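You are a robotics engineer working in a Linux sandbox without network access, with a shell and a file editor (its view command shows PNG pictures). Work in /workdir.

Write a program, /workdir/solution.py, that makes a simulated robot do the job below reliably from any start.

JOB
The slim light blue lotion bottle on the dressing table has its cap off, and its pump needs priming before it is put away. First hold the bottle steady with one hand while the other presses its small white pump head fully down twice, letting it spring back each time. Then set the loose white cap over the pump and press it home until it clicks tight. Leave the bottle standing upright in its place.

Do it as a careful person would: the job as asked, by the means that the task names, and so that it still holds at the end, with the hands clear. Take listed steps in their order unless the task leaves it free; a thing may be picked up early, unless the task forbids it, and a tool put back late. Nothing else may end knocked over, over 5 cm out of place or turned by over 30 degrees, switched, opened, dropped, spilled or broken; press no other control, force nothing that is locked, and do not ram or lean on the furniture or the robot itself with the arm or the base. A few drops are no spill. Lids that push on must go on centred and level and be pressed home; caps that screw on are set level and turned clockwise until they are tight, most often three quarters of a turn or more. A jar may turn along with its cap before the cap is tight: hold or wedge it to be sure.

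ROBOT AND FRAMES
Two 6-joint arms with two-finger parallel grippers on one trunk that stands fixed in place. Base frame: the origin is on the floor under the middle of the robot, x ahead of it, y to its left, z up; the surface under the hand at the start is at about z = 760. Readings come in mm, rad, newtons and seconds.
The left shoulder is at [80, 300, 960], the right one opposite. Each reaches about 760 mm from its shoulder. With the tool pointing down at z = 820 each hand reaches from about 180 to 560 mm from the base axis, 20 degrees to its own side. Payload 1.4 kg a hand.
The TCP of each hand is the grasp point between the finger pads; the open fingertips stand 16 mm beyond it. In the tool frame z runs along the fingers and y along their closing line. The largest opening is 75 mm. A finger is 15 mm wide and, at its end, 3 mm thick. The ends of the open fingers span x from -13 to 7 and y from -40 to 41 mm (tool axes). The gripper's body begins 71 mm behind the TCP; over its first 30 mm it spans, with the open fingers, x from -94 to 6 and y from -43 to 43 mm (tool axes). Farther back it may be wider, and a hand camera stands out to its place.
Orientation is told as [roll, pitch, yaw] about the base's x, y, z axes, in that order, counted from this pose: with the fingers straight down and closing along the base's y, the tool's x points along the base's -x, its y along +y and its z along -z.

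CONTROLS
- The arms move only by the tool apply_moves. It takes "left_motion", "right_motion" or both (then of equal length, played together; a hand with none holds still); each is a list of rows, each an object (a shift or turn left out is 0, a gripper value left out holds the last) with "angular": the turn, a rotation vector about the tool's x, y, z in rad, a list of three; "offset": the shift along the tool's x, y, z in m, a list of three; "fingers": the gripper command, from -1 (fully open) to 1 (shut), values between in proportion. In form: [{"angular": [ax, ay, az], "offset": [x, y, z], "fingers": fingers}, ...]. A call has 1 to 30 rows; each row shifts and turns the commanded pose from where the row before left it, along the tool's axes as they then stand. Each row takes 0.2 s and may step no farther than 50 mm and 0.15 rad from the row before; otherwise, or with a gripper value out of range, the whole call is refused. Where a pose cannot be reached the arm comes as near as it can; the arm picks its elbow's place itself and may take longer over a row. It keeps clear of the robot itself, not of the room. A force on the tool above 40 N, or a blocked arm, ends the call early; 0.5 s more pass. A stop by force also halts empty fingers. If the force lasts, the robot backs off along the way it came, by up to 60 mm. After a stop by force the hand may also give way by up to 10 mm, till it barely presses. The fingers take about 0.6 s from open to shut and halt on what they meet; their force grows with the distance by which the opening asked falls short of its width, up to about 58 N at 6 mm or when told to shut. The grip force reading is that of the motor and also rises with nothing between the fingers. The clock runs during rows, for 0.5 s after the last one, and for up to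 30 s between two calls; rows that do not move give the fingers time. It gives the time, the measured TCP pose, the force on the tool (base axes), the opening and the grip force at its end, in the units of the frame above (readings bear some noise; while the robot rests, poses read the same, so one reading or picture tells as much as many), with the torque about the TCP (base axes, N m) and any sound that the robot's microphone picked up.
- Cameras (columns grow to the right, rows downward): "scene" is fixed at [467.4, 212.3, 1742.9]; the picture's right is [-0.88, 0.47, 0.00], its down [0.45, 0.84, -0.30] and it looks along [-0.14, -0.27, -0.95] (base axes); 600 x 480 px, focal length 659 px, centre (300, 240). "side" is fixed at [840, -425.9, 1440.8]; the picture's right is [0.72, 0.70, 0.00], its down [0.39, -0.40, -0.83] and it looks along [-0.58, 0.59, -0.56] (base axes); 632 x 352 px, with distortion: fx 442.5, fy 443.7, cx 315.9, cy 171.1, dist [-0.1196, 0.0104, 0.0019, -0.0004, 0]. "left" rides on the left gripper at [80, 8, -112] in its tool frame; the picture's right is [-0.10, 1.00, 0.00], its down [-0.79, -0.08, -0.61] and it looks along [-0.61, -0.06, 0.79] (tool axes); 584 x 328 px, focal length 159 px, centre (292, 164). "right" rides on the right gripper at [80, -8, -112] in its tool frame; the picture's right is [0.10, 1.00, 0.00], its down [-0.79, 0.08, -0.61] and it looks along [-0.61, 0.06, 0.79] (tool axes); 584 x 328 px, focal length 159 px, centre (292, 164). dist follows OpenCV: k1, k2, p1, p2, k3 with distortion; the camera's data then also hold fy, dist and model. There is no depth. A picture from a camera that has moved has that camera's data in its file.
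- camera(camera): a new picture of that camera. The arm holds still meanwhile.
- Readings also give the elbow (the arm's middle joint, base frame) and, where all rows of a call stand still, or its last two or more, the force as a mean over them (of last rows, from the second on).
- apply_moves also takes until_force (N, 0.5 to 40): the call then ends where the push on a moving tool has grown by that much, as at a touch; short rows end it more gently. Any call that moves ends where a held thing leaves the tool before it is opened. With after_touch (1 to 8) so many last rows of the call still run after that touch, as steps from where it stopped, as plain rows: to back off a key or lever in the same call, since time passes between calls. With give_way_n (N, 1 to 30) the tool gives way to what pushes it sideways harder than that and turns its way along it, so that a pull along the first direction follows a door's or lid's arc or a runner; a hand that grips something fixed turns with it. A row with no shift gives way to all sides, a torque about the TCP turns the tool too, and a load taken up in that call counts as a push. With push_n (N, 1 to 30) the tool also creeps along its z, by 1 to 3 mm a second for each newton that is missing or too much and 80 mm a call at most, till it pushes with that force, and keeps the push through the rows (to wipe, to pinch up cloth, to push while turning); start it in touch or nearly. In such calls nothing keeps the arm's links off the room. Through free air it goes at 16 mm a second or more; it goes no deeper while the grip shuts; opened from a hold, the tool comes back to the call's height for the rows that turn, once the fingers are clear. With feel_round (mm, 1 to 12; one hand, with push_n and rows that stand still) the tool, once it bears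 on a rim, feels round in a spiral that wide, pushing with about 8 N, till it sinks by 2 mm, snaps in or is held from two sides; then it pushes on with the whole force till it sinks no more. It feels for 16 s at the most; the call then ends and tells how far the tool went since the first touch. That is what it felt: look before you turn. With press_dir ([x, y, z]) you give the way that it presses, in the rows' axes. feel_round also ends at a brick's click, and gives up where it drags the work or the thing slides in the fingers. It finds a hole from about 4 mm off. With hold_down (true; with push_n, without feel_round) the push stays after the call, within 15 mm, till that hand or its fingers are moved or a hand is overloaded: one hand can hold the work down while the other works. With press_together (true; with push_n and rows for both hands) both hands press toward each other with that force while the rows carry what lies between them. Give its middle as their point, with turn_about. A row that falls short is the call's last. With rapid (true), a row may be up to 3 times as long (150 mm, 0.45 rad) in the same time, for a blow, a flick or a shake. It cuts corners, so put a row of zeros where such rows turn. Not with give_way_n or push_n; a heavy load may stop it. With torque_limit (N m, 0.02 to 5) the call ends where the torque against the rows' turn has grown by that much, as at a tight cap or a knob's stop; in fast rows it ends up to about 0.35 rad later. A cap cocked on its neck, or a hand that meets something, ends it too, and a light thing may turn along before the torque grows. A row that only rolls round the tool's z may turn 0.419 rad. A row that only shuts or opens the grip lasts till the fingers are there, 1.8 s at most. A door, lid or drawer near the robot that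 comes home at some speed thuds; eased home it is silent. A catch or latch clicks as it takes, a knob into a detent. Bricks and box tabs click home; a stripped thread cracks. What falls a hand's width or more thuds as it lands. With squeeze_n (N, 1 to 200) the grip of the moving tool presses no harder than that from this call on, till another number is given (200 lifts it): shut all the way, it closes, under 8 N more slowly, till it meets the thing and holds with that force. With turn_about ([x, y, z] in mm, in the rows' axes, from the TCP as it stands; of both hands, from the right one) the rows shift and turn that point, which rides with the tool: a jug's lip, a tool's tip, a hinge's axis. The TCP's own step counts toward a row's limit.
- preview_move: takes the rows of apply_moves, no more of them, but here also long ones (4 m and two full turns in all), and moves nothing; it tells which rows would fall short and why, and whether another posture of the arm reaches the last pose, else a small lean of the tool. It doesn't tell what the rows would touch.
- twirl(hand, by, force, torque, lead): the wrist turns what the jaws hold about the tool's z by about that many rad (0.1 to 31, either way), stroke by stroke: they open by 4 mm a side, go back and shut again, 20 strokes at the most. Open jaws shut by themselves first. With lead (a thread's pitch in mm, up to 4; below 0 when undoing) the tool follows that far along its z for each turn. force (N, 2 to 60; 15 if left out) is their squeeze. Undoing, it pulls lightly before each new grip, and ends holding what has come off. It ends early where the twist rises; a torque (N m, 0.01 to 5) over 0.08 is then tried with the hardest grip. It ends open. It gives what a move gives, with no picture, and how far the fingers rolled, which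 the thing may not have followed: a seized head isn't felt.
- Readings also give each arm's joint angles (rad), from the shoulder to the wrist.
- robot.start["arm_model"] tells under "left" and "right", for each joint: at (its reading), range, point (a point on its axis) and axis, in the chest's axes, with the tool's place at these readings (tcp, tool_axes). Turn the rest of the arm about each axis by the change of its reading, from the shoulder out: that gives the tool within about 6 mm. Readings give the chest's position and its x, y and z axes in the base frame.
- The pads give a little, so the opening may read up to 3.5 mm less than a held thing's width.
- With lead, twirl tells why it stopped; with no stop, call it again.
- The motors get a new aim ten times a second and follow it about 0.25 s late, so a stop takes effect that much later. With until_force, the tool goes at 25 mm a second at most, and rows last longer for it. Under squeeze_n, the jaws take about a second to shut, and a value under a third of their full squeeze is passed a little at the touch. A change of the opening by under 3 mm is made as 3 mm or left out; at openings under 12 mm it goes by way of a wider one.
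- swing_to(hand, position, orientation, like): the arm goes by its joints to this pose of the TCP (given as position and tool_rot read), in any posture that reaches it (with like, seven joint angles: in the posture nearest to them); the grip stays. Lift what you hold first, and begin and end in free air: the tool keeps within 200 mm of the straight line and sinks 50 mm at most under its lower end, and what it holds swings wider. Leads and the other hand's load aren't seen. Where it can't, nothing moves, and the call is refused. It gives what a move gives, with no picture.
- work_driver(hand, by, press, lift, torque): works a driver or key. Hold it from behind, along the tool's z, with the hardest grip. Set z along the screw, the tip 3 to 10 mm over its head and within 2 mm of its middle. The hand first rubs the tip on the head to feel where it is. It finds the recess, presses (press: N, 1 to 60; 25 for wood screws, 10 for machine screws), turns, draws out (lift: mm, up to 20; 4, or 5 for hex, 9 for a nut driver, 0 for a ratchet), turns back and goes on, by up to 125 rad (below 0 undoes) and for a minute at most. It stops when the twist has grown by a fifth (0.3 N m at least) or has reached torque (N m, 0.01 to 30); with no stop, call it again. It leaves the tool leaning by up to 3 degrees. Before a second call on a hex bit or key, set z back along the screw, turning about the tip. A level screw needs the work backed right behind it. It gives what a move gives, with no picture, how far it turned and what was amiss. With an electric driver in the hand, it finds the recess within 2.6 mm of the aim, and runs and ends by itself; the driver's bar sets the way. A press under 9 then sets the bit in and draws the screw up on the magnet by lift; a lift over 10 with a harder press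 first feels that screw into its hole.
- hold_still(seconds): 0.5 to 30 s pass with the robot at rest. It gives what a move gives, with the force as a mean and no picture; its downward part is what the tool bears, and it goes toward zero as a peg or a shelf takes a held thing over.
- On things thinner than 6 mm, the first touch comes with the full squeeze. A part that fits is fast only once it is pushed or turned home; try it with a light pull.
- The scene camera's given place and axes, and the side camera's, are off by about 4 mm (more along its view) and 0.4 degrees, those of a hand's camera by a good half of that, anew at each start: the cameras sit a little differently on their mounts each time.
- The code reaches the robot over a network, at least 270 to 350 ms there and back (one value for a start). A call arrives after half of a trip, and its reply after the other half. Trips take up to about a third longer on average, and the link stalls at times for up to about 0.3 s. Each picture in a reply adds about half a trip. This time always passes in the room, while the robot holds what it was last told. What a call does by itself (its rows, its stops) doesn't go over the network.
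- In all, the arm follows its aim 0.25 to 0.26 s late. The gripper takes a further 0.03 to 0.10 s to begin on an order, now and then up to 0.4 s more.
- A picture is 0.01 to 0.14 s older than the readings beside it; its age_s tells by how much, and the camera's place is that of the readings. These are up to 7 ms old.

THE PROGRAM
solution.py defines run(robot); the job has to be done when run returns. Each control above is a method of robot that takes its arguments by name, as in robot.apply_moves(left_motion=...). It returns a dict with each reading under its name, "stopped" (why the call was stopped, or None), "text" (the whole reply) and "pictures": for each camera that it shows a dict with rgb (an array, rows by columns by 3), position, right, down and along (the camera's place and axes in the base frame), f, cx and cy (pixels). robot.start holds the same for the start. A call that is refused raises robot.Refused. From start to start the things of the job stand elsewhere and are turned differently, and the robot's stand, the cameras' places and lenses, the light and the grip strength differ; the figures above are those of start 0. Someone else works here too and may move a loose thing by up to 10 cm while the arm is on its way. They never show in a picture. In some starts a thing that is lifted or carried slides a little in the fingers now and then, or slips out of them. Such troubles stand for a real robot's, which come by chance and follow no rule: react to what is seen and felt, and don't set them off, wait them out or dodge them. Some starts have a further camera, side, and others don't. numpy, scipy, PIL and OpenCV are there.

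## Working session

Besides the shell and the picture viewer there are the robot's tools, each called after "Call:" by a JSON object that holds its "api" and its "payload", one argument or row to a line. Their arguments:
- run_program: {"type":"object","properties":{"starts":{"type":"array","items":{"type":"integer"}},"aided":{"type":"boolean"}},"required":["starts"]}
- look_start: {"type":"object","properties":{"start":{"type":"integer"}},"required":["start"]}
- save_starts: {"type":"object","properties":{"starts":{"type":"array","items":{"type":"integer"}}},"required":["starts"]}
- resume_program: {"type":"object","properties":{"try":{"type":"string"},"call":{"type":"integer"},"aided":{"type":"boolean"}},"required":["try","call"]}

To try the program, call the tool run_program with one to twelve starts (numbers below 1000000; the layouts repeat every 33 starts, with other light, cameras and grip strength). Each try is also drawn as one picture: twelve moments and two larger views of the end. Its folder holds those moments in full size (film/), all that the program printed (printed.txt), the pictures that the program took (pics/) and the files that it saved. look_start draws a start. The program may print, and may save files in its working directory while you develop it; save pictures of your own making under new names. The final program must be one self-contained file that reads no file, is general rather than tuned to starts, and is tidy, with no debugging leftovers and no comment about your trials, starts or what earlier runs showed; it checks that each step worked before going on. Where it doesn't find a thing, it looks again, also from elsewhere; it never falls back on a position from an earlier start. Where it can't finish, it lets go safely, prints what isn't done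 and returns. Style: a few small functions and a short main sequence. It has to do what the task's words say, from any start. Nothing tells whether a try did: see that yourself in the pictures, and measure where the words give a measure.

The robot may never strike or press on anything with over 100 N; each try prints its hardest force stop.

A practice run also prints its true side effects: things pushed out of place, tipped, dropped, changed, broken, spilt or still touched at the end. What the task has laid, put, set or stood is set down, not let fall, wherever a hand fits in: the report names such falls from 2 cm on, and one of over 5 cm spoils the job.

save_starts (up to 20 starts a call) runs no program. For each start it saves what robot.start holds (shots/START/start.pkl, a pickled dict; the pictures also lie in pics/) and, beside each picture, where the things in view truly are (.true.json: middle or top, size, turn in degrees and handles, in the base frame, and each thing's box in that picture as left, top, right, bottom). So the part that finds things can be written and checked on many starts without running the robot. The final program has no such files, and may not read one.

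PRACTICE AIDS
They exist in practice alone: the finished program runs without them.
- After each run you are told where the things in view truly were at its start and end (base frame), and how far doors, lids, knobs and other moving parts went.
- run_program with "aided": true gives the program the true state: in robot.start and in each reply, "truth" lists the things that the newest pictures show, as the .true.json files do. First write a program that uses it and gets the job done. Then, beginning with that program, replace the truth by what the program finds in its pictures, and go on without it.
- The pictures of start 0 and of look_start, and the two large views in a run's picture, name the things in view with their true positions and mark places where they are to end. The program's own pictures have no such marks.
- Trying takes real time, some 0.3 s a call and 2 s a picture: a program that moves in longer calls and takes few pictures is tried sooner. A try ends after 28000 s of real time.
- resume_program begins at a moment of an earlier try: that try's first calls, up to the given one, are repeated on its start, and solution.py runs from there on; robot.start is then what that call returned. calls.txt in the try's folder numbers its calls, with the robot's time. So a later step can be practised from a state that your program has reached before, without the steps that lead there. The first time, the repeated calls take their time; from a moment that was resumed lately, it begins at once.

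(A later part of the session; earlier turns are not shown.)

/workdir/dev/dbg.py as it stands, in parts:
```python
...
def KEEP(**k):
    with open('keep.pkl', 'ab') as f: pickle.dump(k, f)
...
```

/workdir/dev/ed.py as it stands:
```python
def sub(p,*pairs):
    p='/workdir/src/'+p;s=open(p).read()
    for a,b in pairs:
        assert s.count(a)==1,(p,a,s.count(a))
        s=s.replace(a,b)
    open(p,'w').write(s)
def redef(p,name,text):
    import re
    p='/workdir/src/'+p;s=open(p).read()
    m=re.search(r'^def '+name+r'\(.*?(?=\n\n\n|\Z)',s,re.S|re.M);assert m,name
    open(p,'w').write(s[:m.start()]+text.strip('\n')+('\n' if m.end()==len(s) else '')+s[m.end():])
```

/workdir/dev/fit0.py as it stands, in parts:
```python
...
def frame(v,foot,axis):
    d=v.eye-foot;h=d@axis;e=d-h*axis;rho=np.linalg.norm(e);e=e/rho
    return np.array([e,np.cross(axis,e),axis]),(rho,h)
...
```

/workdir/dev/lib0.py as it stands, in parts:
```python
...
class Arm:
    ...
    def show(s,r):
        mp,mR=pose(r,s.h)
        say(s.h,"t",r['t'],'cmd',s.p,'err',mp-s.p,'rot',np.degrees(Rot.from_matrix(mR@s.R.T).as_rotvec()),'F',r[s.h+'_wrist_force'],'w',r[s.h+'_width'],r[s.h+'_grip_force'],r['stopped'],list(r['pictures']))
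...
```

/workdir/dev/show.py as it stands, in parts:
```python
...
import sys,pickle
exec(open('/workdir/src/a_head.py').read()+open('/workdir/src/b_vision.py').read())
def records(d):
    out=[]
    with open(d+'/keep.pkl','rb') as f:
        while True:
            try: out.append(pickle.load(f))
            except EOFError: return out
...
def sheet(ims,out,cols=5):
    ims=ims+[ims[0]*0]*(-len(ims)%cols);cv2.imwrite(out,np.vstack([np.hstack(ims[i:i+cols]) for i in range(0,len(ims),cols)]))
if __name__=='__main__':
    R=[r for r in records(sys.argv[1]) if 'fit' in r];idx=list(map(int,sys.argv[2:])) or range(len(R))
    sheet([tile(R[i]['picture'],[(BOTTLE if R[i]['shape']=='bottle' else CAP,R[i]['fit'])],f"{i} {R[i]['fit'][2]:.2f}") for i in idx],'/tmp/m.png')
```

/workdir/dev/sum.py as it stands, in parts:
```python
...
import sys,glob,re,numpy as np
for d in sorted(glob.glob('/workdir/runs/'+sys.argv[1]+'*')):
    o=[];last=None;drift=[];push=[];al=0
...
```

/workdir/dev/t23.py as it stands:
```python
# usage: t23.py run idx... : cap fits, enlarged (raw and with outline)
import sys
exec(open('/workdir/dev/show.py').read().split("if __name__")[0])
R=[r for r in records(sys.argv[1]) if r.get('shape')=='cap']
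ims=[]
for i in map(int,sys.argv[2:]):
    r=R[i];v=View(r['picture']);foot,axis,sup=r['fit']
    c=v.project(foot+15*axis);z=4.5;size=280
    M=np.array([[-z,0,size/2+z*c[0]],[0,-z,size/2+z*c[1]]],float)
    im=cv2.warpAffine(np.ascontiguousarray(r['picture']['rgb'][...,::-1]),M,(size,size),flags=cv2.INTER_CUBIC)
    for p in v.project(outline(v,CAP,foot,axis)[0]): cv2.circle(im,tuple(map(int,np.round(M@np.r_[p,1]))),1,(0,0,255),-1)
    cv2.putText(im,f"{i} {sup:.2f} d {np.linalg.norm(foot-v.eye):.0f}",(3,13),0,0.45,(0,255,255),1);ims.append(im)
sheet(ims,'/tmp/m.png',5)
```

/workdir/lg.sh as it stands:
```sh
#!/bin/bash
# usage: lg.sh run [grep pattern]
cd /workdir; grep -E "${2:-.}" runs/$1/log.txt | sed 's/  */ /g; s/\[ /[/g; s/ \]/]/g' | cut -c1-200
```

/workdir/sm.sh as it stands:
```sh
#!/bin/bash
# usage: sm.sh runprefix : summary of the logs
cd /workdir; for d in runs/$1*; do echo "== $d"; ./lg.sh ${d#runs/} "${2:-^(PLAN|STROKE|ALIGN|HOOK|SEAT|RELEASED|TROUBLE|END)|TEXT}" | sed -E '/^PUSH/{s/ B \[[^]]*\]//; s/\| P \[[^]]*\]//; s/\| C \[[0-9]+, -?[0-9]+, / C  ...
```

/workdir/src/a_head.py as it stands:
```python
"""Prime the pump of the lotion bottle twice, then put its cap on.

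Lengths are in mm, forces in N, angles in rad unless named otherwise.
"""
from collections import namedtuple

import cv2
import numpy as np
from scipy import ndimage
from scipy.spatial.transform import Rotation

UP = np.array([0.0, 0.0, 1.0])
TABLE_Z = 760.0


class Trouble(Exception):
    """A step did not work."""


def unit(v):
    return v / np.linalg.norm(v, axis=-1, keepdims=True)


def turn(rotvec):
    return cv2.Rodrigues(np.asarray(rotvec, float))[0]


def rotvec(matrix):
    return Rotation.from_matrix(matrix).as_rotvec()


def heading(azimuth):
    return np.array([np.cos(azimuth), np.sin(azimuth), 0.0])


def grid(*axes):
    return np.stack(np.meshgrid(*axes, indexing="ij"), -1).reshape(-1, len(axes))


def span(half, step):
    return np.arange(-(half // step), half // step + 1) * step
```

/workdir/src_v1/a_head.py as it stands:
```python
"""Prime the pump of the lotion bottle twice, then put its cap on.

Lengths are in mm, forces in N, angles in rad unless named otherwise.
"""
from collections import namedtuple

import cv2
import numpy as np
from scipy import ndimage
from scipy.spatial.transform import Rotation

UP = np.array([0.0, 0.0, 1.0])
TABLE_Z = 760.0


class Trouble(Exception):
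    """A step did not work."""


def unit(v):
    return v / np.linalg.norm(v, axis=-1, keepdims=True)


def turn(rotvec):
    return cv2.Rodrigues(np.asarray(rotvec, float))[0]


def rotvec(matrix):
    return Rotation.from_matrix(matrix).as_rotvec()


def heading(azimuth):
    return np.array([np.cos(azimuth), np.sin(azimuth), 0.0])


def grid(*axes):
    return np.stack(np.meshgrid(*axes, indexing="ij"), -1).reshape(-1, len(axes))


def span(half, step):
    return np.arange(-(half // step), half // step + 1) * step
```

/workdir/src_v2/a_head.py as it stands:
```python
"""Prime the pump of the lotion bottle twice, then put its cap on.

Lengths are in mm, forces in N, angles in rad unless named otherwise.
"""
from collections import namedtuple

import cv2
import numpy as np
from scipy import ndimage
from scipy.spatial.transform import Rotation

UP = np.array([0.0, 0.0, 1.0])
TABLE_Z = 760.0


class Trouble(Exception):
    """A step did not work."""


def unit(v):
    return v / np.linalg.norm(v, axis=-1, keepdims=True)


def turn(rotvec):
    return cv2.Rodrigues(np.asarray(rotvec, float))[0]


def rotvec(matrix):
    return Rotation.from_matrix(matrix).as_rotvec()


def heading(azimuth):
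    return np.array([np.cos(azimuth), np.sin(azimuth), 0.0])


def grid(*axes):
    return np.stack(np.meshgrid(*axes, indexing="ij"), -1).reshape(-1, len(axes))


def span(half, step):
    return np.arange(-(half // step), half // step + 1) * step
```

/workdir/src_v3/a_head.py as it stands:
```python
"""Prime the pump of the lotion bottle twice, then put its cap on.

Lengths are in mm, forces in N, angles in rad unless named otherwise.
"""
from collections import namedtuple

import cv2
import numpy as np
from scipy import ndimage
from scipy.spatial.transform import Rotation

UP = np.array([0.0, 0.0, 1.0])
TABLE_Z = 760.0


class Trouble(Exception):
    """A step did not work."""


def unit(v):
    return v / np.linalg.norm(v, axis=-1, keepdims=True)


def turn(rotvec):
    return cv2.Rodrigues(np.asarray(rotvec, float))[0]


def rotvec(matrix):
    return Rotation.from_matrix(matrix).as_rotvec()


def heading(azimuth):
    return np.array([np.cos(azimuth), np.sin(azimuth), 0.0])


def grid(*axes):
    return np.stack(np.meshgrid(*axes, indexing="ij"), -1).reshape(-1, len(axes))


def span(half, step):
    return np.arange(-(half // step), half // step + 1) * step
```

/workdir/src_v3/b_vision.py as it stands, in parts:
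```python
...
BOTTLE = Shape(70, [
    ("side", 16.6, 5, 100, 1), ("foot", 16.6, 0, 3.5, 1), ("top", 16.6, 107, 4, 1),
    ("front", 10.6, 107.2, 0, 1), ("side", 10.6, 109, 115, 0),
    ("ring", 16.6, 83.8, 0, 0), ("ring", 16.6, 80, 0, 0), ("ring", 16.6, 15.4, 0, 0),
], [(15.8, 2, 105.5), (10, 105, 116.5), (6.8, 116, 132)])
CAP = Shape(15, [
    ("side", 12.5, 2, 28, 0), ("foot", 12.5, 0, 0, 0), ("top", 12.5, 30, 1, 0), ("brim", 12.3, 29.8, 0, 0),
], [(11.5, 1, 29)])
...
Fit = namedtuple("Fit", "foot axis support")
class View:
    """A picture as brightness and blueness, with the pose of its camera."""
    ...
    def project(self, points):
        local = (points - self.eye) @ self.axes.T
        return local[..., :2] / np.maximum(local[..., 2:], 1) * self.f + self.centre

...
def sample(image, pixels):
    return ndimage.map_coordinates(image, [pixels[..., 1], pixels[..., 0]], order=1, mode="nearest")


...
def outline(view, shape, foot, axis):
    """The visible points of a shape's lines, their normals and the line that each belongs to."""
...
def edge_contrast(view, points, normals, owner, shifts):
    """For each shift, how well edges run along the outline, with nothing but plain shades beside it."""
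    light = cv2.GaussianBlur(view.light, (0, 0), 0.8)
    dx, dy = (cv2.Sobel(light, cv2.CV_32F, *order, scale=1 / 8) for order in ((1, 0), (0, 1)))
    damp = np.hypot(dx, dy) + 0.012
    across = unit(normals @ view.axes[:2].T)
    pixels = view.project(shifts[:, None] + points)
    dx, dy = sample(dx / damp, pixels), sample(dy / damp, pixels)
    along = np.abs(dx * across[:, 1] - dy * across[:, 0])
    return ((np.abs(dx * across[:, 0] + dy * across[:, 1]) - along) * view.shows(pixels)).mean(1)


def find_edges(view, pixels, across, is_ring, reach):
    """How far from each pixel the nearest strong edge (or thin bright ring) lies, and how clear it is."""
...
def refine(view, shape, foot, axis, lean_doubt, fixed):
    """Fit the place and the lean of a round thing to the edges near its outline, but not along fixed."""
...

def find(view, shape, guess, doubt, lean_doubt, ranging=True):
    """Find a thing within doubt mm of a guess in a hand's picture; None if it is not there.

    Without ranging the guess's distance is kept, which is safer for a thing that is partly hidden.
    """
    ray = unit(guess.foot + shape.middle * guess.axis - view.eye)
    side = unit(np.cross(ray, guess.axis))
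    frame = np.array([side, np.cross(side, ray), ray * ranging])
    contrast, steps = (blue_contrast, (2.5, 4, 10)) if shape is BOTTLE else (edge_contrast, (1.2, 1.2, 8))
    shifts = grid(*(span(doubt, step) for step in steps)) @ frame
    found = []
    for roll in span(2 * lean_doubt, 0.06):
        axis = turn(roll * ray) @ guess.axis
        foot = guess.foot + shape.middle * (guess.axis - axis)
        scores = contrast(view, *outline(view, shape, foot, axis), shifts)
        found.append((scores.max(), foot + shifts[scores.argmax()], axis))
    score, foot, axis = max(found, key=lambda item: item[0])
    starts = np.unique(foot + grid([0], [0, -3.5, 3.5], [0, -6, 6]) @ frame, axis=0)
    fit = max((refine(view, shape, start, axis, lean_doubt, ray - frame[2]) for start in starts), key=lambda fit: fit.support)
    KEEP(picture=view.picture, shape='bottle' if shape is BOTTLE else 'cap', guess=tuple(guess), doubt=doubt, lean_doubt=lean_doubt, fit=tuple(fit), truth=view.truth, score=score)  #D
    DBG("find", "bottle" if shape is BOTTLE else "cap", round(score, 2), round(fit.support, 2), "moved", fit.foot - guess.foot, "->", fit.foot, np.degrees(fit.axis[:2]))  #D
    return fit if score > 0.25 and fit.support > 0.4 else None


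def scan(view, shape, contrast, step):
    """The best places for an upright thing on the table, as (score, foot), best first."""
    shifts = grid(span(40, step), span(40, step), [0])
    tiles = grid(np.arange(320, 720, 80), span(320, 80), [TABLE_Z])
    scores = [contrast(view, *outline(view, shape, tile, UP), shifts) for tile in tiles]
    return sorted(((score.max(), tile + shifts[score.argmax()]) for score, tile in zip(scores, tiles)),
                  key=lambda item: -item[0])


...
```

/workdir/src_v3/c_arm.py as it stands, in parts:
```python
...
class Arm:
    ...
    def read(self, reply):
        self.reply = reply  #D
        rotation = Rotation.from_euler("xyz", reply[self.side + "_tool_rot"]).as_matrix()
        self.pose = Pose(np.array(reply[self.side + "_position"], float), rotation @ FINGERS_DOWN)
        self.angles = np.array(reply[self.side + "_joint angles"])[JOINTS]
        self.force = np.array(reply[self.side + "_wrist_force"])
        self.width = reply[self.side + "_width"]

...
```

```bash
cd /workdir; cat > dev/t24.py <<'E'
# watcher's views with the mouth fit: run, indices
import sys,glob
exec(open('/workdir/dev/show.py').read().split("if __name__")[0])
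ims=[]
for d in sorted(glob.glob('/workdir/runs/'+sys.argv[1]+'*')):
  R=[r for r in records(d) if 'mouth' in r]
  for i in map(int,sys.argv[2:]):
    if i>=len(R): continue
    r=R[i];v=View(r['watch']);foot,axis,sup=r['mouth']
    c=v.project(foot);z=6;size=250
    M=np.array([[-z,0,size/2+z*c[0]],[0,-z,size/2+z*c[1]]],float)
    im=cv2.warpAffine(np.ascontiguousarray(r['watch']['rgb'][...,::-1]),M,(size,size),flags=cv2.INTER_CUBIC)
    a=np.linspace(0,6.28,30);P=foot+11.6*np.c_[np.cos(a),np.sin(a),0*a]@turn(np.cross(UP,axis)).T
    for p in v.project(np.vstack([P,outline(v,BOTTLE,*r['fit'][:2])[0]])): cv2.circle(im,tuple(map(int,np.round(M@np.r_[p,1]))),1,(0,0,255),-1)
    cv2.putText(im,f"{i} {sup:.2f}",(3,13),0,0.45,(0,255,255),1);ims.append(im)
sheet(ims,'/tmp/m.png',6)
E
python3 dev/t24.py 027 0 1 3 4 5 8; ./sm.sh 027 '^(M|DOWN)'
```

```text
== runs/027_start113
M [-1.3 0.2 26.2] own [0.5 0.2 25.7] s 0.92 pitch 0.0 T -1,0,141.5 Bt 0.0,0.0 Ct 1 Fz -1
M [-0.4 -0. 26.8] own [0.8 -0.2 26.8] s 0.80 pitch 1.7 T -1,-1,140.5 Bt 0.0,0.0 Ct 1 Fz 2
M [0.9 -0.1 11.6] own [-0.6 -0.3 12.8] s 0.83 pitch 0.0 T 1,-0,125.5 Bt 0.0,0.0 Ct 1 Fz 3
M [0.5 -0.9 11.3] own [0.9 -0.9 11.2] s 0.72 pitch 3.4 T 1,-1,125.5 Bt 0.0,0.0 Ct 0 Fz -2
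M [0.6 -1.1 3.9] own [-0.2 -1.2 4.6] s 0.91 pitch 0.0 T 1,-2,118.5 Bt 0.0,0.0 Ct 0 Fz 0
M [-0.3 -1. 3.2] own [-0.1 -1. 3.1] s 0.81 pitch 0.0 T -1,-1,117.5 Bt 0.0,0.0 Ct 1 Fz -2
M [-0.9 0.1 3.2] own [-1.6 0.2 3.4] s 0.61 pitch -1.7 T -1,0,117.5 Bt 0.0,0.0 Ct 0 Fz -1
M [-0.7 0.1 2.6] own [-0.4 0.2 2.3] s 0.37 pitch -3.4 T -1,1,116.5 Bt 0.0,0.0 Ct 0 Fz -2
DOWN [3.9 -1. -0.9] T 1,-0,115.5 Bt 0.8,-0.1 Ct 1 Fz 3
M [0.5 0.6 3.5] own [0.1 0.7 3.3] s 0.65 pitch 1.7 T 0,1,117.5 Bt 0.0,0.0 Ct 1 Fz -0
DOWN [5.8 -0.9 -0.7] T 1,1,116.5 Bt 2.9,0.2 Ct 2 Fz 3
M [-1.3 0.8 3.6] own [-1.2 1. 3.1] s 0.78 pitch -1.7 T -1,2,118.5 Bt 0.0,0.0 Ct 0 Fz -1
M [-0.9 -1.4 2.8] own [-1.1 -1.3 2.6] s 0.68 pitch -1.7 T -1,-2,116.5 Bt 0.0,0.0 Ct 1 Fz -1
M [1. -0.3 4.5] own [0.7 -0.3 4.8] s 0.92 pitch 1.7 T 0,0,118.5 Bt 0.0,0.0 Ct 0 Fz -1
DOWN [2.5 0.1 -2.6] T 4,0,116.5 Bt 0.0,0.0 Ct 1 Fz 2
M [-1.3 0.7 3.1] own [-1.1 0.9 2.4] s 0.60 pitch -1.7 T -1,1,117.5 Bt 0.0,0.0 Ct 0 Fz -1
M [-0.5 -1.1 4.5] own [-0.3 -1.2 4.7] s 0.92 pitch -1.7 T -1,-1,118.5 Bt 0.0,0.0 Ct 0 Fz 0
M [0.4 0.9 5.1] own [0.9 0.8 5.1] s 0.99 pitch -1.7 T 1,1,119.5 Bt 0.0,0.0 Ct 0 Fz 1
M [1.7 -4.1 3.7] own [-0.7 -4. 4.8] s 0.73 pitch 3.4 T 0,0,118.5 Bt 0.0,0.0 Ct 1 Fz -1
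DOWN [-0.6 4. -7.7] T 0,0,110.5 Bt 0.1,0.8 Ct 0 Fz 2
M [1.1 0.7 3.4] own [1.7 0.5 3.8] s 0.82 pitch 1.7 T 2,0,117.4 Bt -1.5,0.9 Ct 0 Fz -2
M [-0.5 2.1 5.] own [-0.2 2.2 4.4] s 0.92 pitch 0.0 T -2,2,119.5 Bt 0.0,0.0 Ct 2 Fz -1
M [-0.5 2.7 5.] own [0.1 2.8 4.2] s 0.90 pitch 1.7 T -1,3,119.5 Bt 0.0,0.0 Ct 1 Fz -0
M [0.7 -0.1 5.] own [0.7 -0.1 5.] s 0.97 pitch 0.0 T 0,0,119.5 Bt 0.0,0.0 Ct 1 Fz 0
DOWN [1.6 -0.9 -3.9] T 2,1,116.5 Bt 0.0,0.0 Ct 1 Fz 2
M [-0.5 0.3 3.9] own [-0.5 0.3 3.6] s 0.80 pitch -1.7 T -1,1,117.5 Bt 0.0,0.0 Ct 0 Fz -0
DOWN [3. 0.3 -2.5] T 4,2,116.5 Bt 0.0,0.0 Ct 1 Fz 1
M [-0.7 1.3 3.5] own [-1.1 1.4 3.3] s 0.58 pitch -1.7 T 0,1,117.5 Bt 0.0,0.0 Ct 1 Fz -2
M [-1.6 2.3 3.] own [-1.3 2.4 2.5] s 0.38 pitch -3.4 T -1,3,116.5 Bt 0.0,0.0 Ct 0 Fz -2
M [-0.5 1.3 4.2] own [-0.4 1.4 3.7] s 0.77 pitch 0.0 T 0,1,118.5 Bt 0.0,0.0 Ct 0 Fz -1
M [-0.7 -0.1 3.] own [-1.3 0.1 2.8] s 0.50 pitch -1.7 T 0,0,116.5 Bt 0.0,0.0 Ct 0 Fz -1
DOWN [3.5 0.2 -1.3] T 3,1,116.5 Bt 0.0,0.0 Ct 1 Fz 2
== runs/027_start122
M [3.9 -0.1 25.4] own [1.2 -0.3 27.1] s 0.91 pitch 0.0 T 4,0,139.5 Bt 0.0,0.0 Ct 1 Fz 1
M [0.5 -0.8 24.1] own [0.1 -0.8 24.3] s 0.90 pitch 1.7 T 0,0,139.5 Bt 0.0,0.0 Ct 0 Fz -2
M [-0.6 0.9 12.1] own [0.2 0.9 11.5] s 0.95 pitch 0.0 T -1,2,127.5 Bt 0.0,0.0 Ct 2 Fz 1
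M [-0.4 0.1 9.7] own [-1.2 0.2 9.7] s 0.85 pitch -3.4 T -2,1,124.5 Bt 0.0,0.0 Ct 2 Fz 1
M [-0.2 1.1 4.8] own [0.6 1.2 4.4] s 0.83 pitch -1.7 T -1,2,119.5 Bt 0.0,0.0 Ct 2 Fz -1
M [0.1 0.8 5.2] own [0.1 0.8 4.9] s 1.00 pitch 0.0 T -1,1,119.5 Bt 0.0,0.0 Ct 2 Fz -1
M [0.2 0.8 3.6] own [0.3 0.8 3.4] s 0.84 pitch 0.0 T 0,1,118.5 Bt 0.0,0.0 Ct 2 Fz 1
M [-0.2 0.3 3.6] own [-0.8 0.4 3.5] s 0.72 pitch 0.0 T -1,1,118.5 Bt 0.0,0.0 Ct 2 Fz -2
DOWN [5.5 0.9 -1.5] T 3,-0,116.6 Bt 1.2,0.3 Ct 3 Fz 5
M [-0.3 -0.4 3.4] own [-0.4 -0.4 3.2] s 0.71 pitch -1.7 T -1,0,118.5 Bt 0.0,0.0 Ct 2 Fz 1
DOWN [0.7 1.1 -8.6] T 0,0,109.5 Bt 0.0,0.0 Ct 2 Fz 2
M [-0.5 -0.6 4.4] own [-0.2 -0.6 4.1] s 0.93 pitch -1.7 T -1,-1,119.5 Bt 0.0,0.0 Ct 2 Fz 2
DOWN [7. 1.4 -2.1] T -2,1,116.4 Bt 3.7,0.1 Ct 4 Fz 5
M [-0.7 0.8 3.8] own [-0.4 0.8 3.5] s 0.68 pitch -3.4 T -1,2,117.5 Bt 0.0,0.0 Ct 2 Fz 2
M [0.3 0.7 4.1] own [0.3 0.7 4.1] s 1.01 pitch -1.7 T 0,1,118.5 Bt 0.0,0.0 Ct 2 Fz 0
M [-0.7 -0.5 4.6] own [0.3 -0.5 4.4] s 1.01 pitch -3.4 T 0,0,119.5 Bt 0.0,0.0 Ct 2 Fz -1
M [1.6 -0.4 4.3] own [0.9 -0.3 4.4] s 0.94 pitch 1.7 T 1,-0,118.5 Bt 0.0,0.0 Ct 2 Fz -1
DOWN [5.4 1.2 -0.8] T -0,-0,117.5 Bt 2.9,0.2 Ct 4 Fz 5
M [0.2 -0.3 3.7] own [-0.3 -0.2 3.8] s 1.04 pitch 0.0 T 0,0,118.5 Bt 0.0,0.0 Ct 2 Fz 2
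DOWN [-0.2 0.2 -8.8] T 0,0,109.5 Bt 0.0,0.0 Ct 2 Fz 2
M [-0.3 -0. 4.1] own [-0.1 0.1 3.5] s 0.72 pitch -3.4 T -1,1,118.5 Bt 0.0,0.0 Ct 2 Fz -1
DOWN [8.1 1.3 -0.8] T -2,1,117.4 Bt 4.1,0.5 Ct 5 Fz 5
M [-0.2 0.4 4.5] own [0.1 0.5 4.2] s 0.98 pitch -1.7 T -1,1,118.5 Bt 0.0,0.0 Ct 2 Fz -0
DOWN [7.2 0.8 -1.6] T -1,1,117.5 Bt 4.1,0.5 Ct 4 Fz 5
```

View /tmp/m.png

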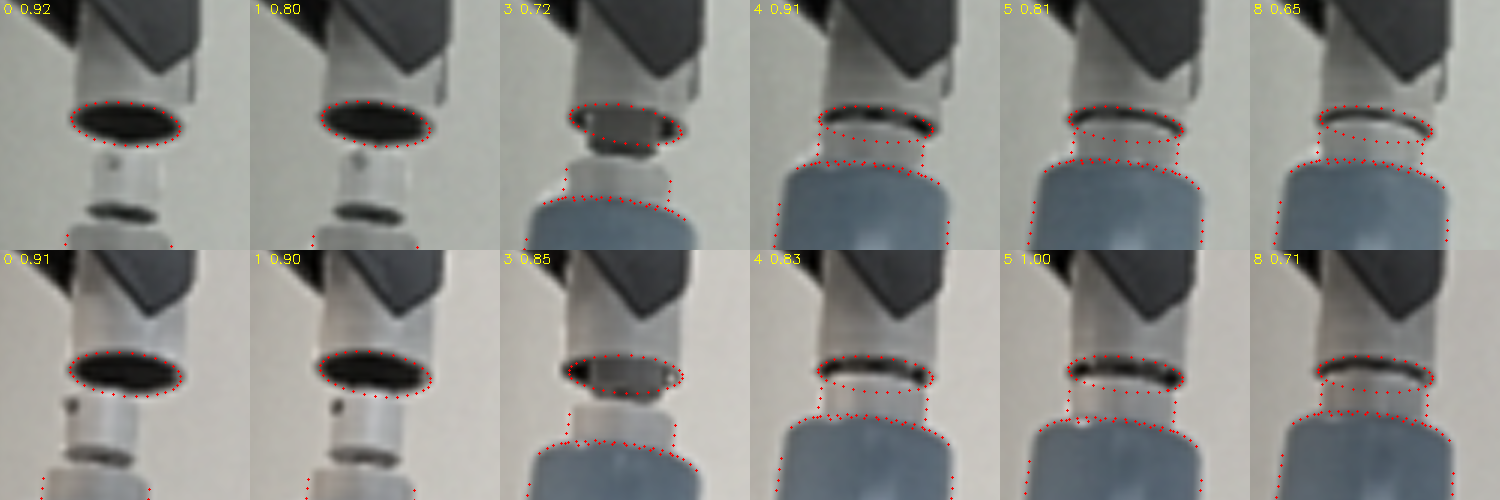

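```bash
cd /workdir; cat > dev/t25.py <<'E'
# metrics against range for cap fits: run idx...
import sys
exec(open('/workdir/dev/show.py').read().split("if __name__")[0])
np.set_printoptions(precision=0,suppress=True,linewidth=250)
def metrics(view,shape,f):
    points,normals,owner=outline(view,shape,f.foot,f.axis)
    pixels,across=view.project(points),unit(normals@view.axes[:2].T)
    off,w=find_edges(view,pixels,across,np.zeros(len(points),bool),1.2)
    here=0.02*w/(1-w);ok=np.abs(off)<0.5
    return [f.support,(ok*w).mean(),(ok*here/(here+0.1)).mean(),(np.exp(-(off/0.5)**2)*here/(here+0.05)).mean()]
if __name__=='__main__':
  R=[r for r in records(sys.argv[1]) if r.get('shape')=='cap']
  for i in map(int,sys.argv[2:]):
    r=R[i];v=View(r['picture']);foot,axis,sup=r['fit'];mid=foot+15*axis;ray=unit(mid-v.eye);d0=np.linalg.norm(mid-v.eye)
    M=[];ds=np.round(d0/3)*3+np.arange(-30,16,3)
    for d in ds:
        g=Fit(v.eye+d*ray-15*axis,axis,1);best=None
        side=unit(np.cross(ray,axis));up=np.cross(side,ray)
        M.append(np.max([metrics(v,CAP,refine(v,CAP,g.foot+a*side+b*up,axis,0.01,ray)) for a in(-1.5,0,1.5) for b in(-1.5,0,1.5)],0))
    print(i,round(d0),ds)
    for m in np.array(M).T: print('     ',100*m, ds[m.argmax()])
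E
python3 dev/t25.py runs/025_start101 0 1 2 6 9; python3 dev/t25.py runs/025_start115 8 9 11
```

```text
0 312 [282. 285. 288. 291. 294. 297. 300. 303. 306. 309. 312. 315. 318. 321. 324. 327.]
      [54. 58. 61. 54. 49. 47. 47. 64. 62. 63. 63. 64. 63. 64. 64. 70.] 327.0
      [41. 42. 45. 43. 42. 41. 41. 59. 57. 57. 57. 58. 57. 56. 57. 61.] 327.0
      [26. 27. 29. 30. 30. 29. 30. 43. 42. 42. 41. 41. 41. 40. 40. 42.] 303.0
      [30. 30. 31. 32. 34. 33. 35. 39. 44. 47. 47. 45. 42. 42. 43. 45.] 312.0
1 203 [174. 177. 180. 183. 186. 189. 192. 195. 198. 201. 204. 207. 210. 213. 216. 219.]
      [62. 58. 53. 53. 64. 71. 70. 61. 71. 78. 78. 75. 71. 59. 54. 54.] 201.0
      [45. 44. 37. 43. 55. 61. 60. 51. 62. 65. 65. 63. 60. 49. 42. 43.] 201.0
      [26. 27. 23. 28. 36. 40. 39. 33. 40. 41. 40. 39. 37. 30. 26. 26.] 201.0
      [32. 30. 28. 32. 39. 44. 44. 40. 42. 47. 48. 45. 39. 32. 30. 30.] 204.0
2 150 [120. 123. 126. 129. 132. 135. 138. 141. 144. 147. 150. 153. 156. 159. 162. 165.]
      [51. 46. 50. 49. 54. 70. 57. 68. 74. 72. 78. 63. 57. 62. 64. 66.] 150.0
      [39. 35. 36. 39. 39. 48. 44. 59. 64. 61. 64. 53. 49. 48. 52. 54.] 150.0
      [24. 21. 21. 23. 23. 27. 28. 39. 42. 39. 40. 33. 30. 29. 32. 32.] 144.0
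      [27. 24. 26. 26. 27. 32. 31. 42. 48. 45. 48. 39. 36. 35. 35. 38.] 144.0
6 142 [111. 114. 117. 120. 123. 126. 129. 132. 135. 138. 141. 144. 147. 150. 153. 156.]
      [54. 57. 66. 51. 66. 72. 53. 47. 49. 59. 66. 63. 47. 45. 46. 47.] 126.0
      [45. 49. 57. 46. 59. 65. 46. 41. 40. 49. 56. 53. 43. 37. 39. 40.] 126.0
      [32. 35. 42. 34. 44. 47. 34. 31. 29. 33. 38. 35. 29. 25. 26. 25.] 126.0
      [34. 35. 42. 36. 46. 48. 34. 32. 30. 33. 41. 38. 28. 27. 27. 27.] 126.0
9 140 [111. 114. 117. 120. 123. 126. 129. 132. 135. 138. 141. 144. 147. 150. 153. 156.]
      [54. 57. 57. 57. 68. 68. 54. 53. 55. 76. 71. 57. 45. 43. 46. 47.] 138.0
      [46. 50. 45. 42. 64. 63. 46. 48. 50. 65. 63. 49. 39. 37. 38. 41.] 138.0
      [31. 35. 33. 30. 49. 48. 34. 35. 36. 44. 43. 33. 28. 27. 28. 30.] 123.0
      [33. 34. 34. 31. 49. 50. 34. 36. 36. 44. 46. 37. 31. 30. 30. 30.] 126.0
8 137 [108. 111. 114. 117. 120. 123. 126. 129. 132. 135. 138. 141. 144. 147. 150. 153.]
      [58. 58. 55. 54. 53. 59. 61. 67. 51. 66. 75. 63. 51. 61. 59. 55.] 138.0
      [49. 48. 47. 48. 48. 50. 52. 57. 45. 59. 65. 58. 46. 56. 54. 51.] 138.0
      [32. 32. 33. 33. 33. 35. 36. 39. 32. 42. 46. 41. 34. 40. 39. 37.] 138.0
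      [34. 34. 33. 35. 36. 36. 38. 39. 36. 46. 47. 42. 37. 39. 40. 40.] 138.0
9 159 [129. 132. 135. 138. 141. 144. 147. 150. 153. 156. 159. 162. 165. 168. 171. 174.]
      [57. 66. 64. 68. 63. 57. 58. 66. 61. 68. 72. 78. 72. 59. 58. 62.] 162.0
      [46. 53. 57. 60. 52. 45. 47. 50. 48. 57. 60. 62. 58. 50. 48. 52.] 162.0
      [31. 37. 41. 41. 35. 29. 30. 29. 30. 36. 38. 39. 36. 31. 30. 32.] 138.0
      [33. 39. 40. 44. 38. 31. 30. 31. 32. 37. 41. 39. 36. 33. 33. 34.] 138.0
11 163 [132. 135. 138. 141. 144. 147. 150. 153. 156. 159. 162. 165. 168. 171. 174. 177.]
      [55. 64. 75. 68. 63. 59. 59. 62. 57. 67. 76. 75. 68. 59. 62. 63.] 162.0
      [47. 59. 65. 61. 55. 55. 53. 57. 49. 58. 67. 66. 60. 52. 56. 58.] 162.0
      [35. 42. 46. 44. 40. 40. 39. 41. 36. 41. 46. 45. 42. 38. 40. 41.] 162.0
      [37. 45. 49. 46. 42. 42. 42. 44. 43. 47. 50. 49. 46. 43. 43. 43.] 162.0
```

```bash
cd /workdir; python3 - <<'E'
s=open('dev/t25.py').read()
s=s.replace("    return [f.support,(ok*w).mean(),(ok*here/(here+0.1)).mean(),(np.exp(-(off/0.5)**2)*here/(here+0.05)).mean()]",
"""    o3,w3=find_edges(view,pixels,across,np.zeros(len(points),bool),4)
    st=np.arange(-3,3.1,0.5)
    P=pixels[:,None]+st[:,None]*across[:,None]
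    d=np.abs(sample(view.linear,P+0.7*across[:,None])**0.5-sample(view.linear,P-0.7*across[:,None])**0.5)
    return [((np.abs(o3)<0.6)&(w3>0.3)).mean(),(d[:,6]/(d.max(1)+3)).mean(),((d[:,6]/(d.max(1)+3))**2).mean()]""")
open('dev/t25.py','w').write(s)
E
python3 dev/t25.py runs/025_start101 0 1 2 6 9; python3 dev/t25.py runs/025_start115 8 9 11
```

```text
0 312 [282. 285. 288. 291. 294. 297. 300. 303. 306. 309. 312. 315. 318. 321. 324. 327.]
      [41. 43. 49. 47. 49. 51. 53. 66. 66. 67. 66. 64. 68. 70. 71. 72.] 327.0
      [46. 48. 50. 54. 59. 64. 69. 73. 75. 77. 78. 78. 77. 75. 74. 72.] 315.0
      [36. 38. 40. 43. 46. 50. 56. 62. 65. 66. 66. 66. 65. 64. 63. 62.] 312.0
1 203 [174. 177. 180. 183. 186. 189. 192. 195. 198. 201. 204. 207. 210. 213. 216. 219.]
      [39. 43. 45. 49. 64. 71. 71. 62. 78. 74. 76. 72. 70. 64. 51. 53.] 198.0
      [46. 49. 52. 58. 67. 74. 77. 77. 75. 73. 71. 69. 66. 63. 63. 63.] 192.0
      [34. 37. 39. 45. 54. 62. 64. 64. 64. 63. 60. 57. 53. 47. 48. 47.] 198.0
2 150 [120. 123. 126. 129. 132. 135. 138. 141. 144. 147. 150. 153. 156. 159. 162. 165.]
      [43. 39. 41. 45. 41. 47. 50. 72. 72. 71. 72. 68. 53. 58. 64. 67.] 141.0
      [51. 44. 45. 46. 48. 50. 55. 71. 81. 75. 72. 68. 65. 67. 67. 66.] 144.0
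      [36. 31. 32. 34. 36. 38. 44. 59. 69. 63. 62. 55. 53. 54. 54. 52.] 144.0
6 142 [111. 114. 117. 120. 123. 126. 129. 132. 135. 138. 141. 144. 147. 150. 153. 156.]
      [41. 50. 51. 47. 58. 68. 49. 45. 38. 49. 57. 58. 46. 38. 37. 41.] 126.0
      [50. 52. 56. 54. 68. 67. 51. 48. 53. 57. 58. 54. 51. 51. 51. 51.] 123.0
      [38. 40. 45. 42. 56. 54. 38. 37. 39. 46. 48. 43. 38. 38. 36. 36.] 123.0
9 140 [111. 114. 117. 120. 123. 126. 129. 132. 135. 138. 141. 144. 147. 150. 153. 156.]
      [46. 45. 45. 46. 66. 66. 54. 51. 49. 70. 63. 55. 45. 37. 41. 46.] 138.0
      [52. 52. 54. 57. 70. 69. 52. 57. 62. 67. 65. 58. 58. 54. 52. 51.] 123.0
      [40. 39. 41. 43. 58. 55. 40. 45. 51. 58. 54. 45. 43. 39. 38. 39.] 123.0
8 137 [108. 111. 114. 117. 120. 123. 126. 129. 132. 135. 138. 141. 144. 147. 150. 153.]
      [54. 58. 57. 57. 59. 59. 59. 62. 54. 67. 76. 67. 57. 59. 59. 58.] 138.0
      [51. 54. 55. 57. 56. 55. 57. 62. 65. 77. 78. 71. 62. 61. 60. 65.] 138.0
      [40. 42. 44. 46. 45. 43. 46. 50. 52. 63. 63. 57. 49. 49. 50. 53.] 138.0
9 159 [129. 132. 135. 138. 141. 144. 147. 150. 153. 156. 159. 162. 165. 168. 171. 174.]
      [45. 53. 54. 61. 58. 38. 45. 49. 43. 54. 59. 59. 55. 50. 50. 50.] 138.0
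      [55. 70. 71. 69. 67. 60. 52. 56. 58. 61. 61. 61. 61. 57. 53. 57.] 135.0
      [39. 55. 56. 55. 53. 44. 37. 42. 42. 46. 47. 47. 46. 42. 38. 43.] 135.0
11 163 [132. 135. 138. 141. 144. 147. 150. 153. 156. 159. 162. 165. 168. 171. 174. 177.]
      [55. 68. 74. 68. 62. 61. 61. 61. 58. 66. 75. 75. 74. 62. 62. 63.] 162.0
      [63. 71. 74. 71. 63. 62. 60. 62. 66. 69. 70. 69. 68. 68. 68. 69.] 138.0
      [52. 58. 61. 58. 52. 51. 50. 52. 56. 58. 58. 57. 56. 56. 56. 56.] 138.0
```

```bash
cd /workdir; cat > dev/t26.py <<'E'
# refit kept cap records with the present find; print range sequences (old/new)
import sys,glob,time
DBG=KEEP=lambda *a,**k:None
exec(open('/workdir/dev/show.py').read().split("if __name__")[0])
View.truth=None
for d in sys.argv[1:]:
    R=[r for r in records(d) if r.get('shape')=='cap'][:22];o=[];n=[];S=[];t=time.time()
    for k,r in enumerate(R):
        v=View(r['picture']);g=Fit(*r['guess']);mid=lambda f:np.linalg.norm(f[0]+15*f[1]-v.eye)
        if k>4 and n[-1]==n[-1]:
            m=g.foot+15*g.axis;g=g._replace(foot=v.eye+unit(m-v.eye)*n[4]-15*g.axis)
        f=find(v,CAP,g,r['doubt'],r['lean_doubt']);o.append(mid(r['fit']));n.append(mid(f) if f else np.nan);S.append(f.support if f else 0)
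    print(d[-8:],'%.2fs'%((time.time()-t)/len(R)));print('  old',*[f"{x:.0f}" for x in o]);print('  new',*[f"{x:.0f}" for x in n]);print('  sup',*[f"{100*x:3.0f}" for x in S])
E
python3 - <<'E'
exec(open('/workdir/dev/ed.py').read())
sub('b_vision.py',("    damp = np.hypot(dx, dy) + 0.012\n","    damp = cv2.dilate(np.hypot(dx, dy), np.ones((5, 5))) + 0.012\n"),
("""    fit = max((refine(view, shape, start, axis, lean_doubt, ray - frame[2]) for start in starts), key=lambda fit: fit.support)
""","""    fits = [refine(view, shape, start, axis, lean_doubt, ray - frame[2]) for start in starts]
    fit = max(fits, key=lambda fit: fit.support if shape is BOTTLE
              else contrast(view, *outline(view, shape, fit.foot, fit.axis), np.zeros((1, 3)))[0])
"""))
E
python3 dev/t26.py runs/025_start1{01,03,13,15,18,22} runs/024_start2{0,3}; ls dev; grep -l "scan(" dev/*.py
```

```text
start101 0.12s
  old 312 203 150 131 130 128 142 140 141 140 124 125 125 125 125
  new 312 195 144 131 130 128 143 142 142 141 124 141 142 142 125
  sup  63  61  74  83  87  86  62  57  55  59  91  62  58  55  92
start103 0.12s
  old 307 185 152 138 138 135 135 136 135 135 134
  new 307 185 152 138 138 135 135 134 135 135 134
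  sup  70  87  86  86  84  70  75  58  68  66  62
start113 0.12s
  old 297 189 151 140 140 141 139 139 140 139 139 140 140 140 139 139 139 139 139 139 139 138
  new 297 189 151 140 140 141 139 139 140 139 139 140 140 140 139 139 138 139 139 139 139 138
  sup  92  84  82  89  79  91  88  91  92  92  88  88  95  92  89  93  84  93  89  93  92  84
start115 0.11s
  old 306 196 151 141 138 136 137 137 137 159 189 163 165 181 169 167 167 164 164 162 166 164
  new 306 197 151 141 138 136 137 137 137 138 138 138 138 139 138 138 137 137 136 138 138 138
  sup  82  66  79  72  78  83  75  80  80  67  83  84  79  79  74  76  76  78  76  62  79  82
start118 0.12s
  old 307 185 152 140 139 139 137 138 137 137 137 137 138 138 137 137 137 137 137 137 138 137
  new 307 185 152 140 139 139 137 138 137 137 137 137 138 138 137 137 137 139 137 137 138 137
  sup  80  84  68  78  80  88  86  83  84  83  86  87  70  86  84  83  82  79  84  84  83  84
start122 0.11s
  old 298 196 159 147 143 144 143 143 143 143 145 145 145 145 145 145 143
  new 298 196 164 147 143 144 143 143 143 143 144 145 145 145 145 145 143
  sup  92  91  78  84  83  86  78  76  83  80  72  83  82  86  78  84  78
_start20 0.12s
  old 295 188 153 139 137 139 136 137 137 138
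  new 295 188 153 139 137 139 136 137 137 139
  sup  87  83  91  78  71  78  70  76  78  57
_start23 0.12s
  old 292 186 151 138 137 136 136 136 136 136 136 136 136 136 136 132
  new 292 186 151 138 137 136 136 136 136 nan 136 136 136 136 136 132
  sup  88  88  84  84  76  84  59  80  64   0  87  80  68  78  82  67
camerr.py
common.py
dbg.py
e1.py
e2.py
e3.py
e4.py
ed.py
fit0.py
lib0.py
mont.py
reach.py
show.py
sum.py
t1.py
t10.py
t11.py
t12.py
t13.py
t14.py
t15.py
t16.py
t17.py
t18.py
t19.py
t2.py
t20.py
t21.py
t22.py
t23.py
t24.py
t25.py
t26.py
t3.py
t4.py
t5.py
t6.py
t7.py
t8.py
t9.py
x_block.py
x_cap1.py
x_cap2.py
x_common.py
zoom.py
```

```bash
cd /workdir; cat > dev/t27.py <<'E'
import sys
DBG=KEEP=lambda *a,**k:None
exec(open('/workdir/dev/show.py').read().split("if __name__")[0])
np.set_printoptions(precision=0,suppress=True,linewidth=250)
R=[r for r in records(sys.argv[1]) if r.get('shape')=='cap']
for i in map(int,sys.argv[2:]):
    r=R[i];v=View(r['picture']);foot,axis,sup=r['fit'];mid=foot+15*axis;ray=unit(mid-v.eye);d0=np.linalg.norm(mid-v.eye)
    side=unit(np.cross(ray,axis));up=np.cross(side,ray);ds=np.round(d0/2)*2+np.arange(-30,16,2);sc=[]
    for d in ds:
        f=v.eye+d*ray-15*axis
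        sc.append(edge_contrast(v,*outline(v,CAP,f,axis),grid(span(5,0.6),span(5,0.6))@[side,up]).max())
    sc=np.array(sc);print(i,ds);print('  ',100*sc,ds[sc.argmax()])
E
python3 dev/t27.py runs/025_start101 1 2 6 7 9 11; python3 dev/t27.py runs/024_start23 9;python3 dev/t27.py runs/025_start122 2; python3 dev/t23.py runs/024_start23 8 9 10; cp /tmp/m.png /tmp/m1.png;  python3 dev/t23.py runs/025_start122 1 2 3; python3 -c "
import cv2,numpy as np;cv2.imwrite('/tmp/m.png',np.hstack([cv2.imread('/tmp/m1.png')[:,:840],cv2.imread('/tmp/m.png')[:,:840]]))"
```

```text
1 [174. 176. 178. 180. 182. 184. 186. 188. 190. 192. 194. 196. 198. 200. 202. 204. 206. 208. 210. 212. 214. 216. 218.]
   [31. 33. 35. 39. 43. 47. 50. 52. 54. 56. 56. 56. 55. 54. 53. 52. 51. 50. 49. 49. 48. 47. 47.] 194.0
2 [120. 122. 124. 126. 128. 130. 132. 134. 136. 138. 140. 142. 144. 146. 148. 150. 152. 154. 156. 158. 160. 162. 164.]
   [31. 29. 26. 27. 27. 29. 29. 30. 34. 42. 50. 55. 58. 58. 56. 53. 51. 50. 49. 48. 48. 48. 47.] 146.0
6 [112. 114. 116. 118. 120. 122. 124. 126. 128. 130. 132. 134. 136. 138. 140. 142. 144. 146. 148. 150. 152. 154. 156.]
   [22. 23. 25. 28. 30. 37. 41. 42. 41. 36. 37. 42. 45. 46. 47. 45. 42. 38. 36. 35. 34. 34. 34.] 140.0
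7 [110. 112. 114. 116. 118. 120. 122. 124. 126. 128. 130. 132. 134. 136. 138. 140. 142. 144. 146. 148. 150. 152. 154.]
   [17. 20. 20. 23. 25. 29. 36. 38. 38. 35. 32. 35. 37. 39. 41. 42. 42. 40. 39. 37. 35. 32. 32.] 140.0
9 [110. 112. 114. 116. 118. 120. 122. 124. 126. 128. 130. 132. 134. 136. 138. 140. 142. 144. 146. 148. 150. 152. 154.]
   [20. 26. 29. 31. 30. 31. 37. 42. 43. 41. 38. 37. 39. 44. 45. 45. 44. 42. 40. 37. 36. 34. 34.] 140.0
11 [ 94.  96.  98. 100. 102. 104. 106. 108. 110. 112. 114. 116. 118. 120. 122. 124. 126. 128. 130. 132. 134. 136. 138.]
   [15. 16. 17. 19. 22. 21. 20. 19. 21. 24. 26. 27. 28. 31. 38. 42. 44. 41. 36. 36. 41. 45. 47.] 138.0
9 [106. 108. 110. 112. 114. 116. 118. 120. 122. 124. 126. 128. 130. 132. 134. 136. 138. 140. 142. 144. 146. 148. 150.]
   [10. 10. 12. 14. 16. 16. 16. 17. 20. 20. 18. 22. 27. 27. 29. 29. 27. 25. 24. 22. 22. 22. 22.] 134.0
2 [128. 130. 132. 134. 136. 138. 140. 142. 144. 146. 148. 150. 152. 154. 156. 158. 160. 162. 164. 166. 168. 170. 172.]
   [31. 30. 31. 32. 30. 30. 29. 27. 28. 30. 34. 39. 42. 42. 43. 44. 47. 50. 51. 51. 49. 45. 42.] 164.0
```

View /tmp/m.png

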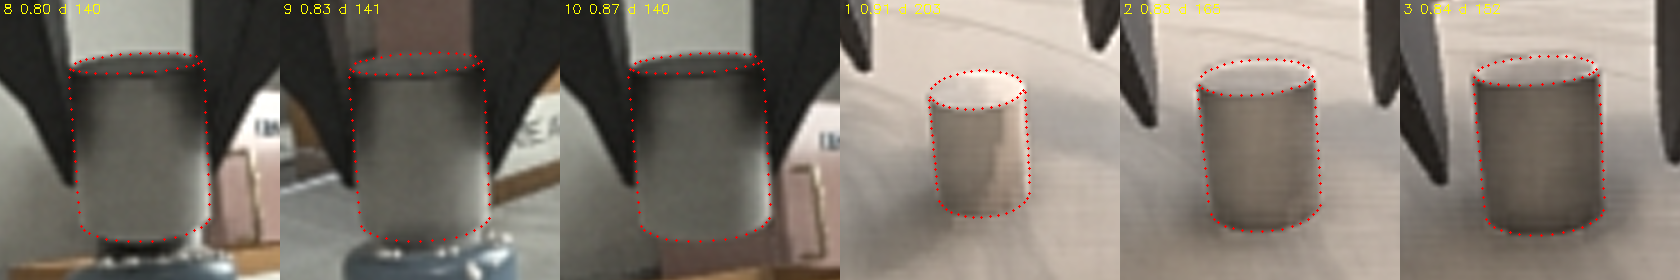

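```bash
cd /workdir; python3 - <<'E'
exec(open('/workdir/dev/ed.py').read())
sub('b_vision.py',("    damp = cv2.dilate(np.hypot(dx, dy), np.ones((5, 5))) + 0.012\n","    damp = np.hypot(dx, dy) + 0.012\n"),
("""    fit = max(fits, key=lambda fit: fit.support if shape is BOTTLE
              else contrast(view, *outline(view, shape, fit.foot, fit.axis), np.zeros((1, 3)))[0])
""","""    fit = max(fits, key=lambda fit: fit.support if shape is BOTTLE else prominence(view, shape, fit))
"""),
("""def find(view, shape""",'''def prominence(view, shape, fit):
    """How far the edges on a fit's outline outweigh those beside it."""
    points, normals, _ = outline(view, shape, fit.foot, fit.axis)
    probes = view.project(points) + 0.7 * span(5, 1)[:, None, None] * unit(normals @ view.axes[:2].T)
    light = np.exp(sample(view.light, probes))
    steps = np.abs(light[2:] - light[:-2])
    return np.mean(steps[4] / (steps.max(0) + 3))


def find(view, shape'''),
("""    starts = np.unique(foot + grid([0], [0, -3.5, 3.5], [0, -6, 6]) @ frame, axis=0)
""","""    starts = np.unique(np.vstack([foot, guess.foot])[:, None] + grid([0], [0, -3.5, 3.5], [0, -6, 6]) @ frame, axis=0).reshape(-1, 3)
""") if 0 else ("def scan(","def scan("))
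E
python3 dev/t26.py runs/025_start1{01,03,13,15,18,22} runs/024_start2{0,3} | grep -v sup
```

```text
start101 0.10s
  old 312 203 150 131 130 128 142 140 141 140 124 125 125 125 125
  new 312 195 144 131 130 128 143 124 141 140 124 141 125 140 125
start103 0.10s
  old 307 185 152 138 138 135 135 136 135 135 134
  new 307 185 152 138 138 135 135 135 135 135 134
start113 0.10s
  old 297 189 151 140 140 141 139 139 140 139 139 140 140 140 139 139 139 139 139 139 139 138
  new 297 189 151 140 140 141 139 139 139 139 139 140 140 140 139 139 139 139 139 139 139 138
start115 0.10s
  old 306 196 151 141 138 136 137 137 137 159 189 163 165 181 169 167 167 164 164 162 166 164
  new 306 197 151 141 138 136 137 137 137 139 138 138 138 138 138 138 137 137 136 162 138 139
start118 0.10s
  old 307 185 152 140 139 139 137 138 137 137 137 137 138 138 137 137 137 137 137 137 138 137
  new 307 185 152 140 139 139 139 138 137 138 137 137 138 138 137 137 137 139 137 137 138 137
start122 0.10s
  old 298 196 159 147 143 144 143 143 143 143 145 145 145 145 145 145 143
  new 298 196 159 147 143 144 143 143 143 143 145 145 145 145 144 145 143
_start20 0.11s
  old 295 188 153 139 137 139 136 137 137 138
  new 295 188 153 139 137 139 136 137 137 138
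_start23 0.10s
  old 292 186 151 138 137 136 136 136 136 136 136 136 136 136 136 132
  new 292 186 151 138 137 136 136 136 136 136 136 136 136 136 136 132
```

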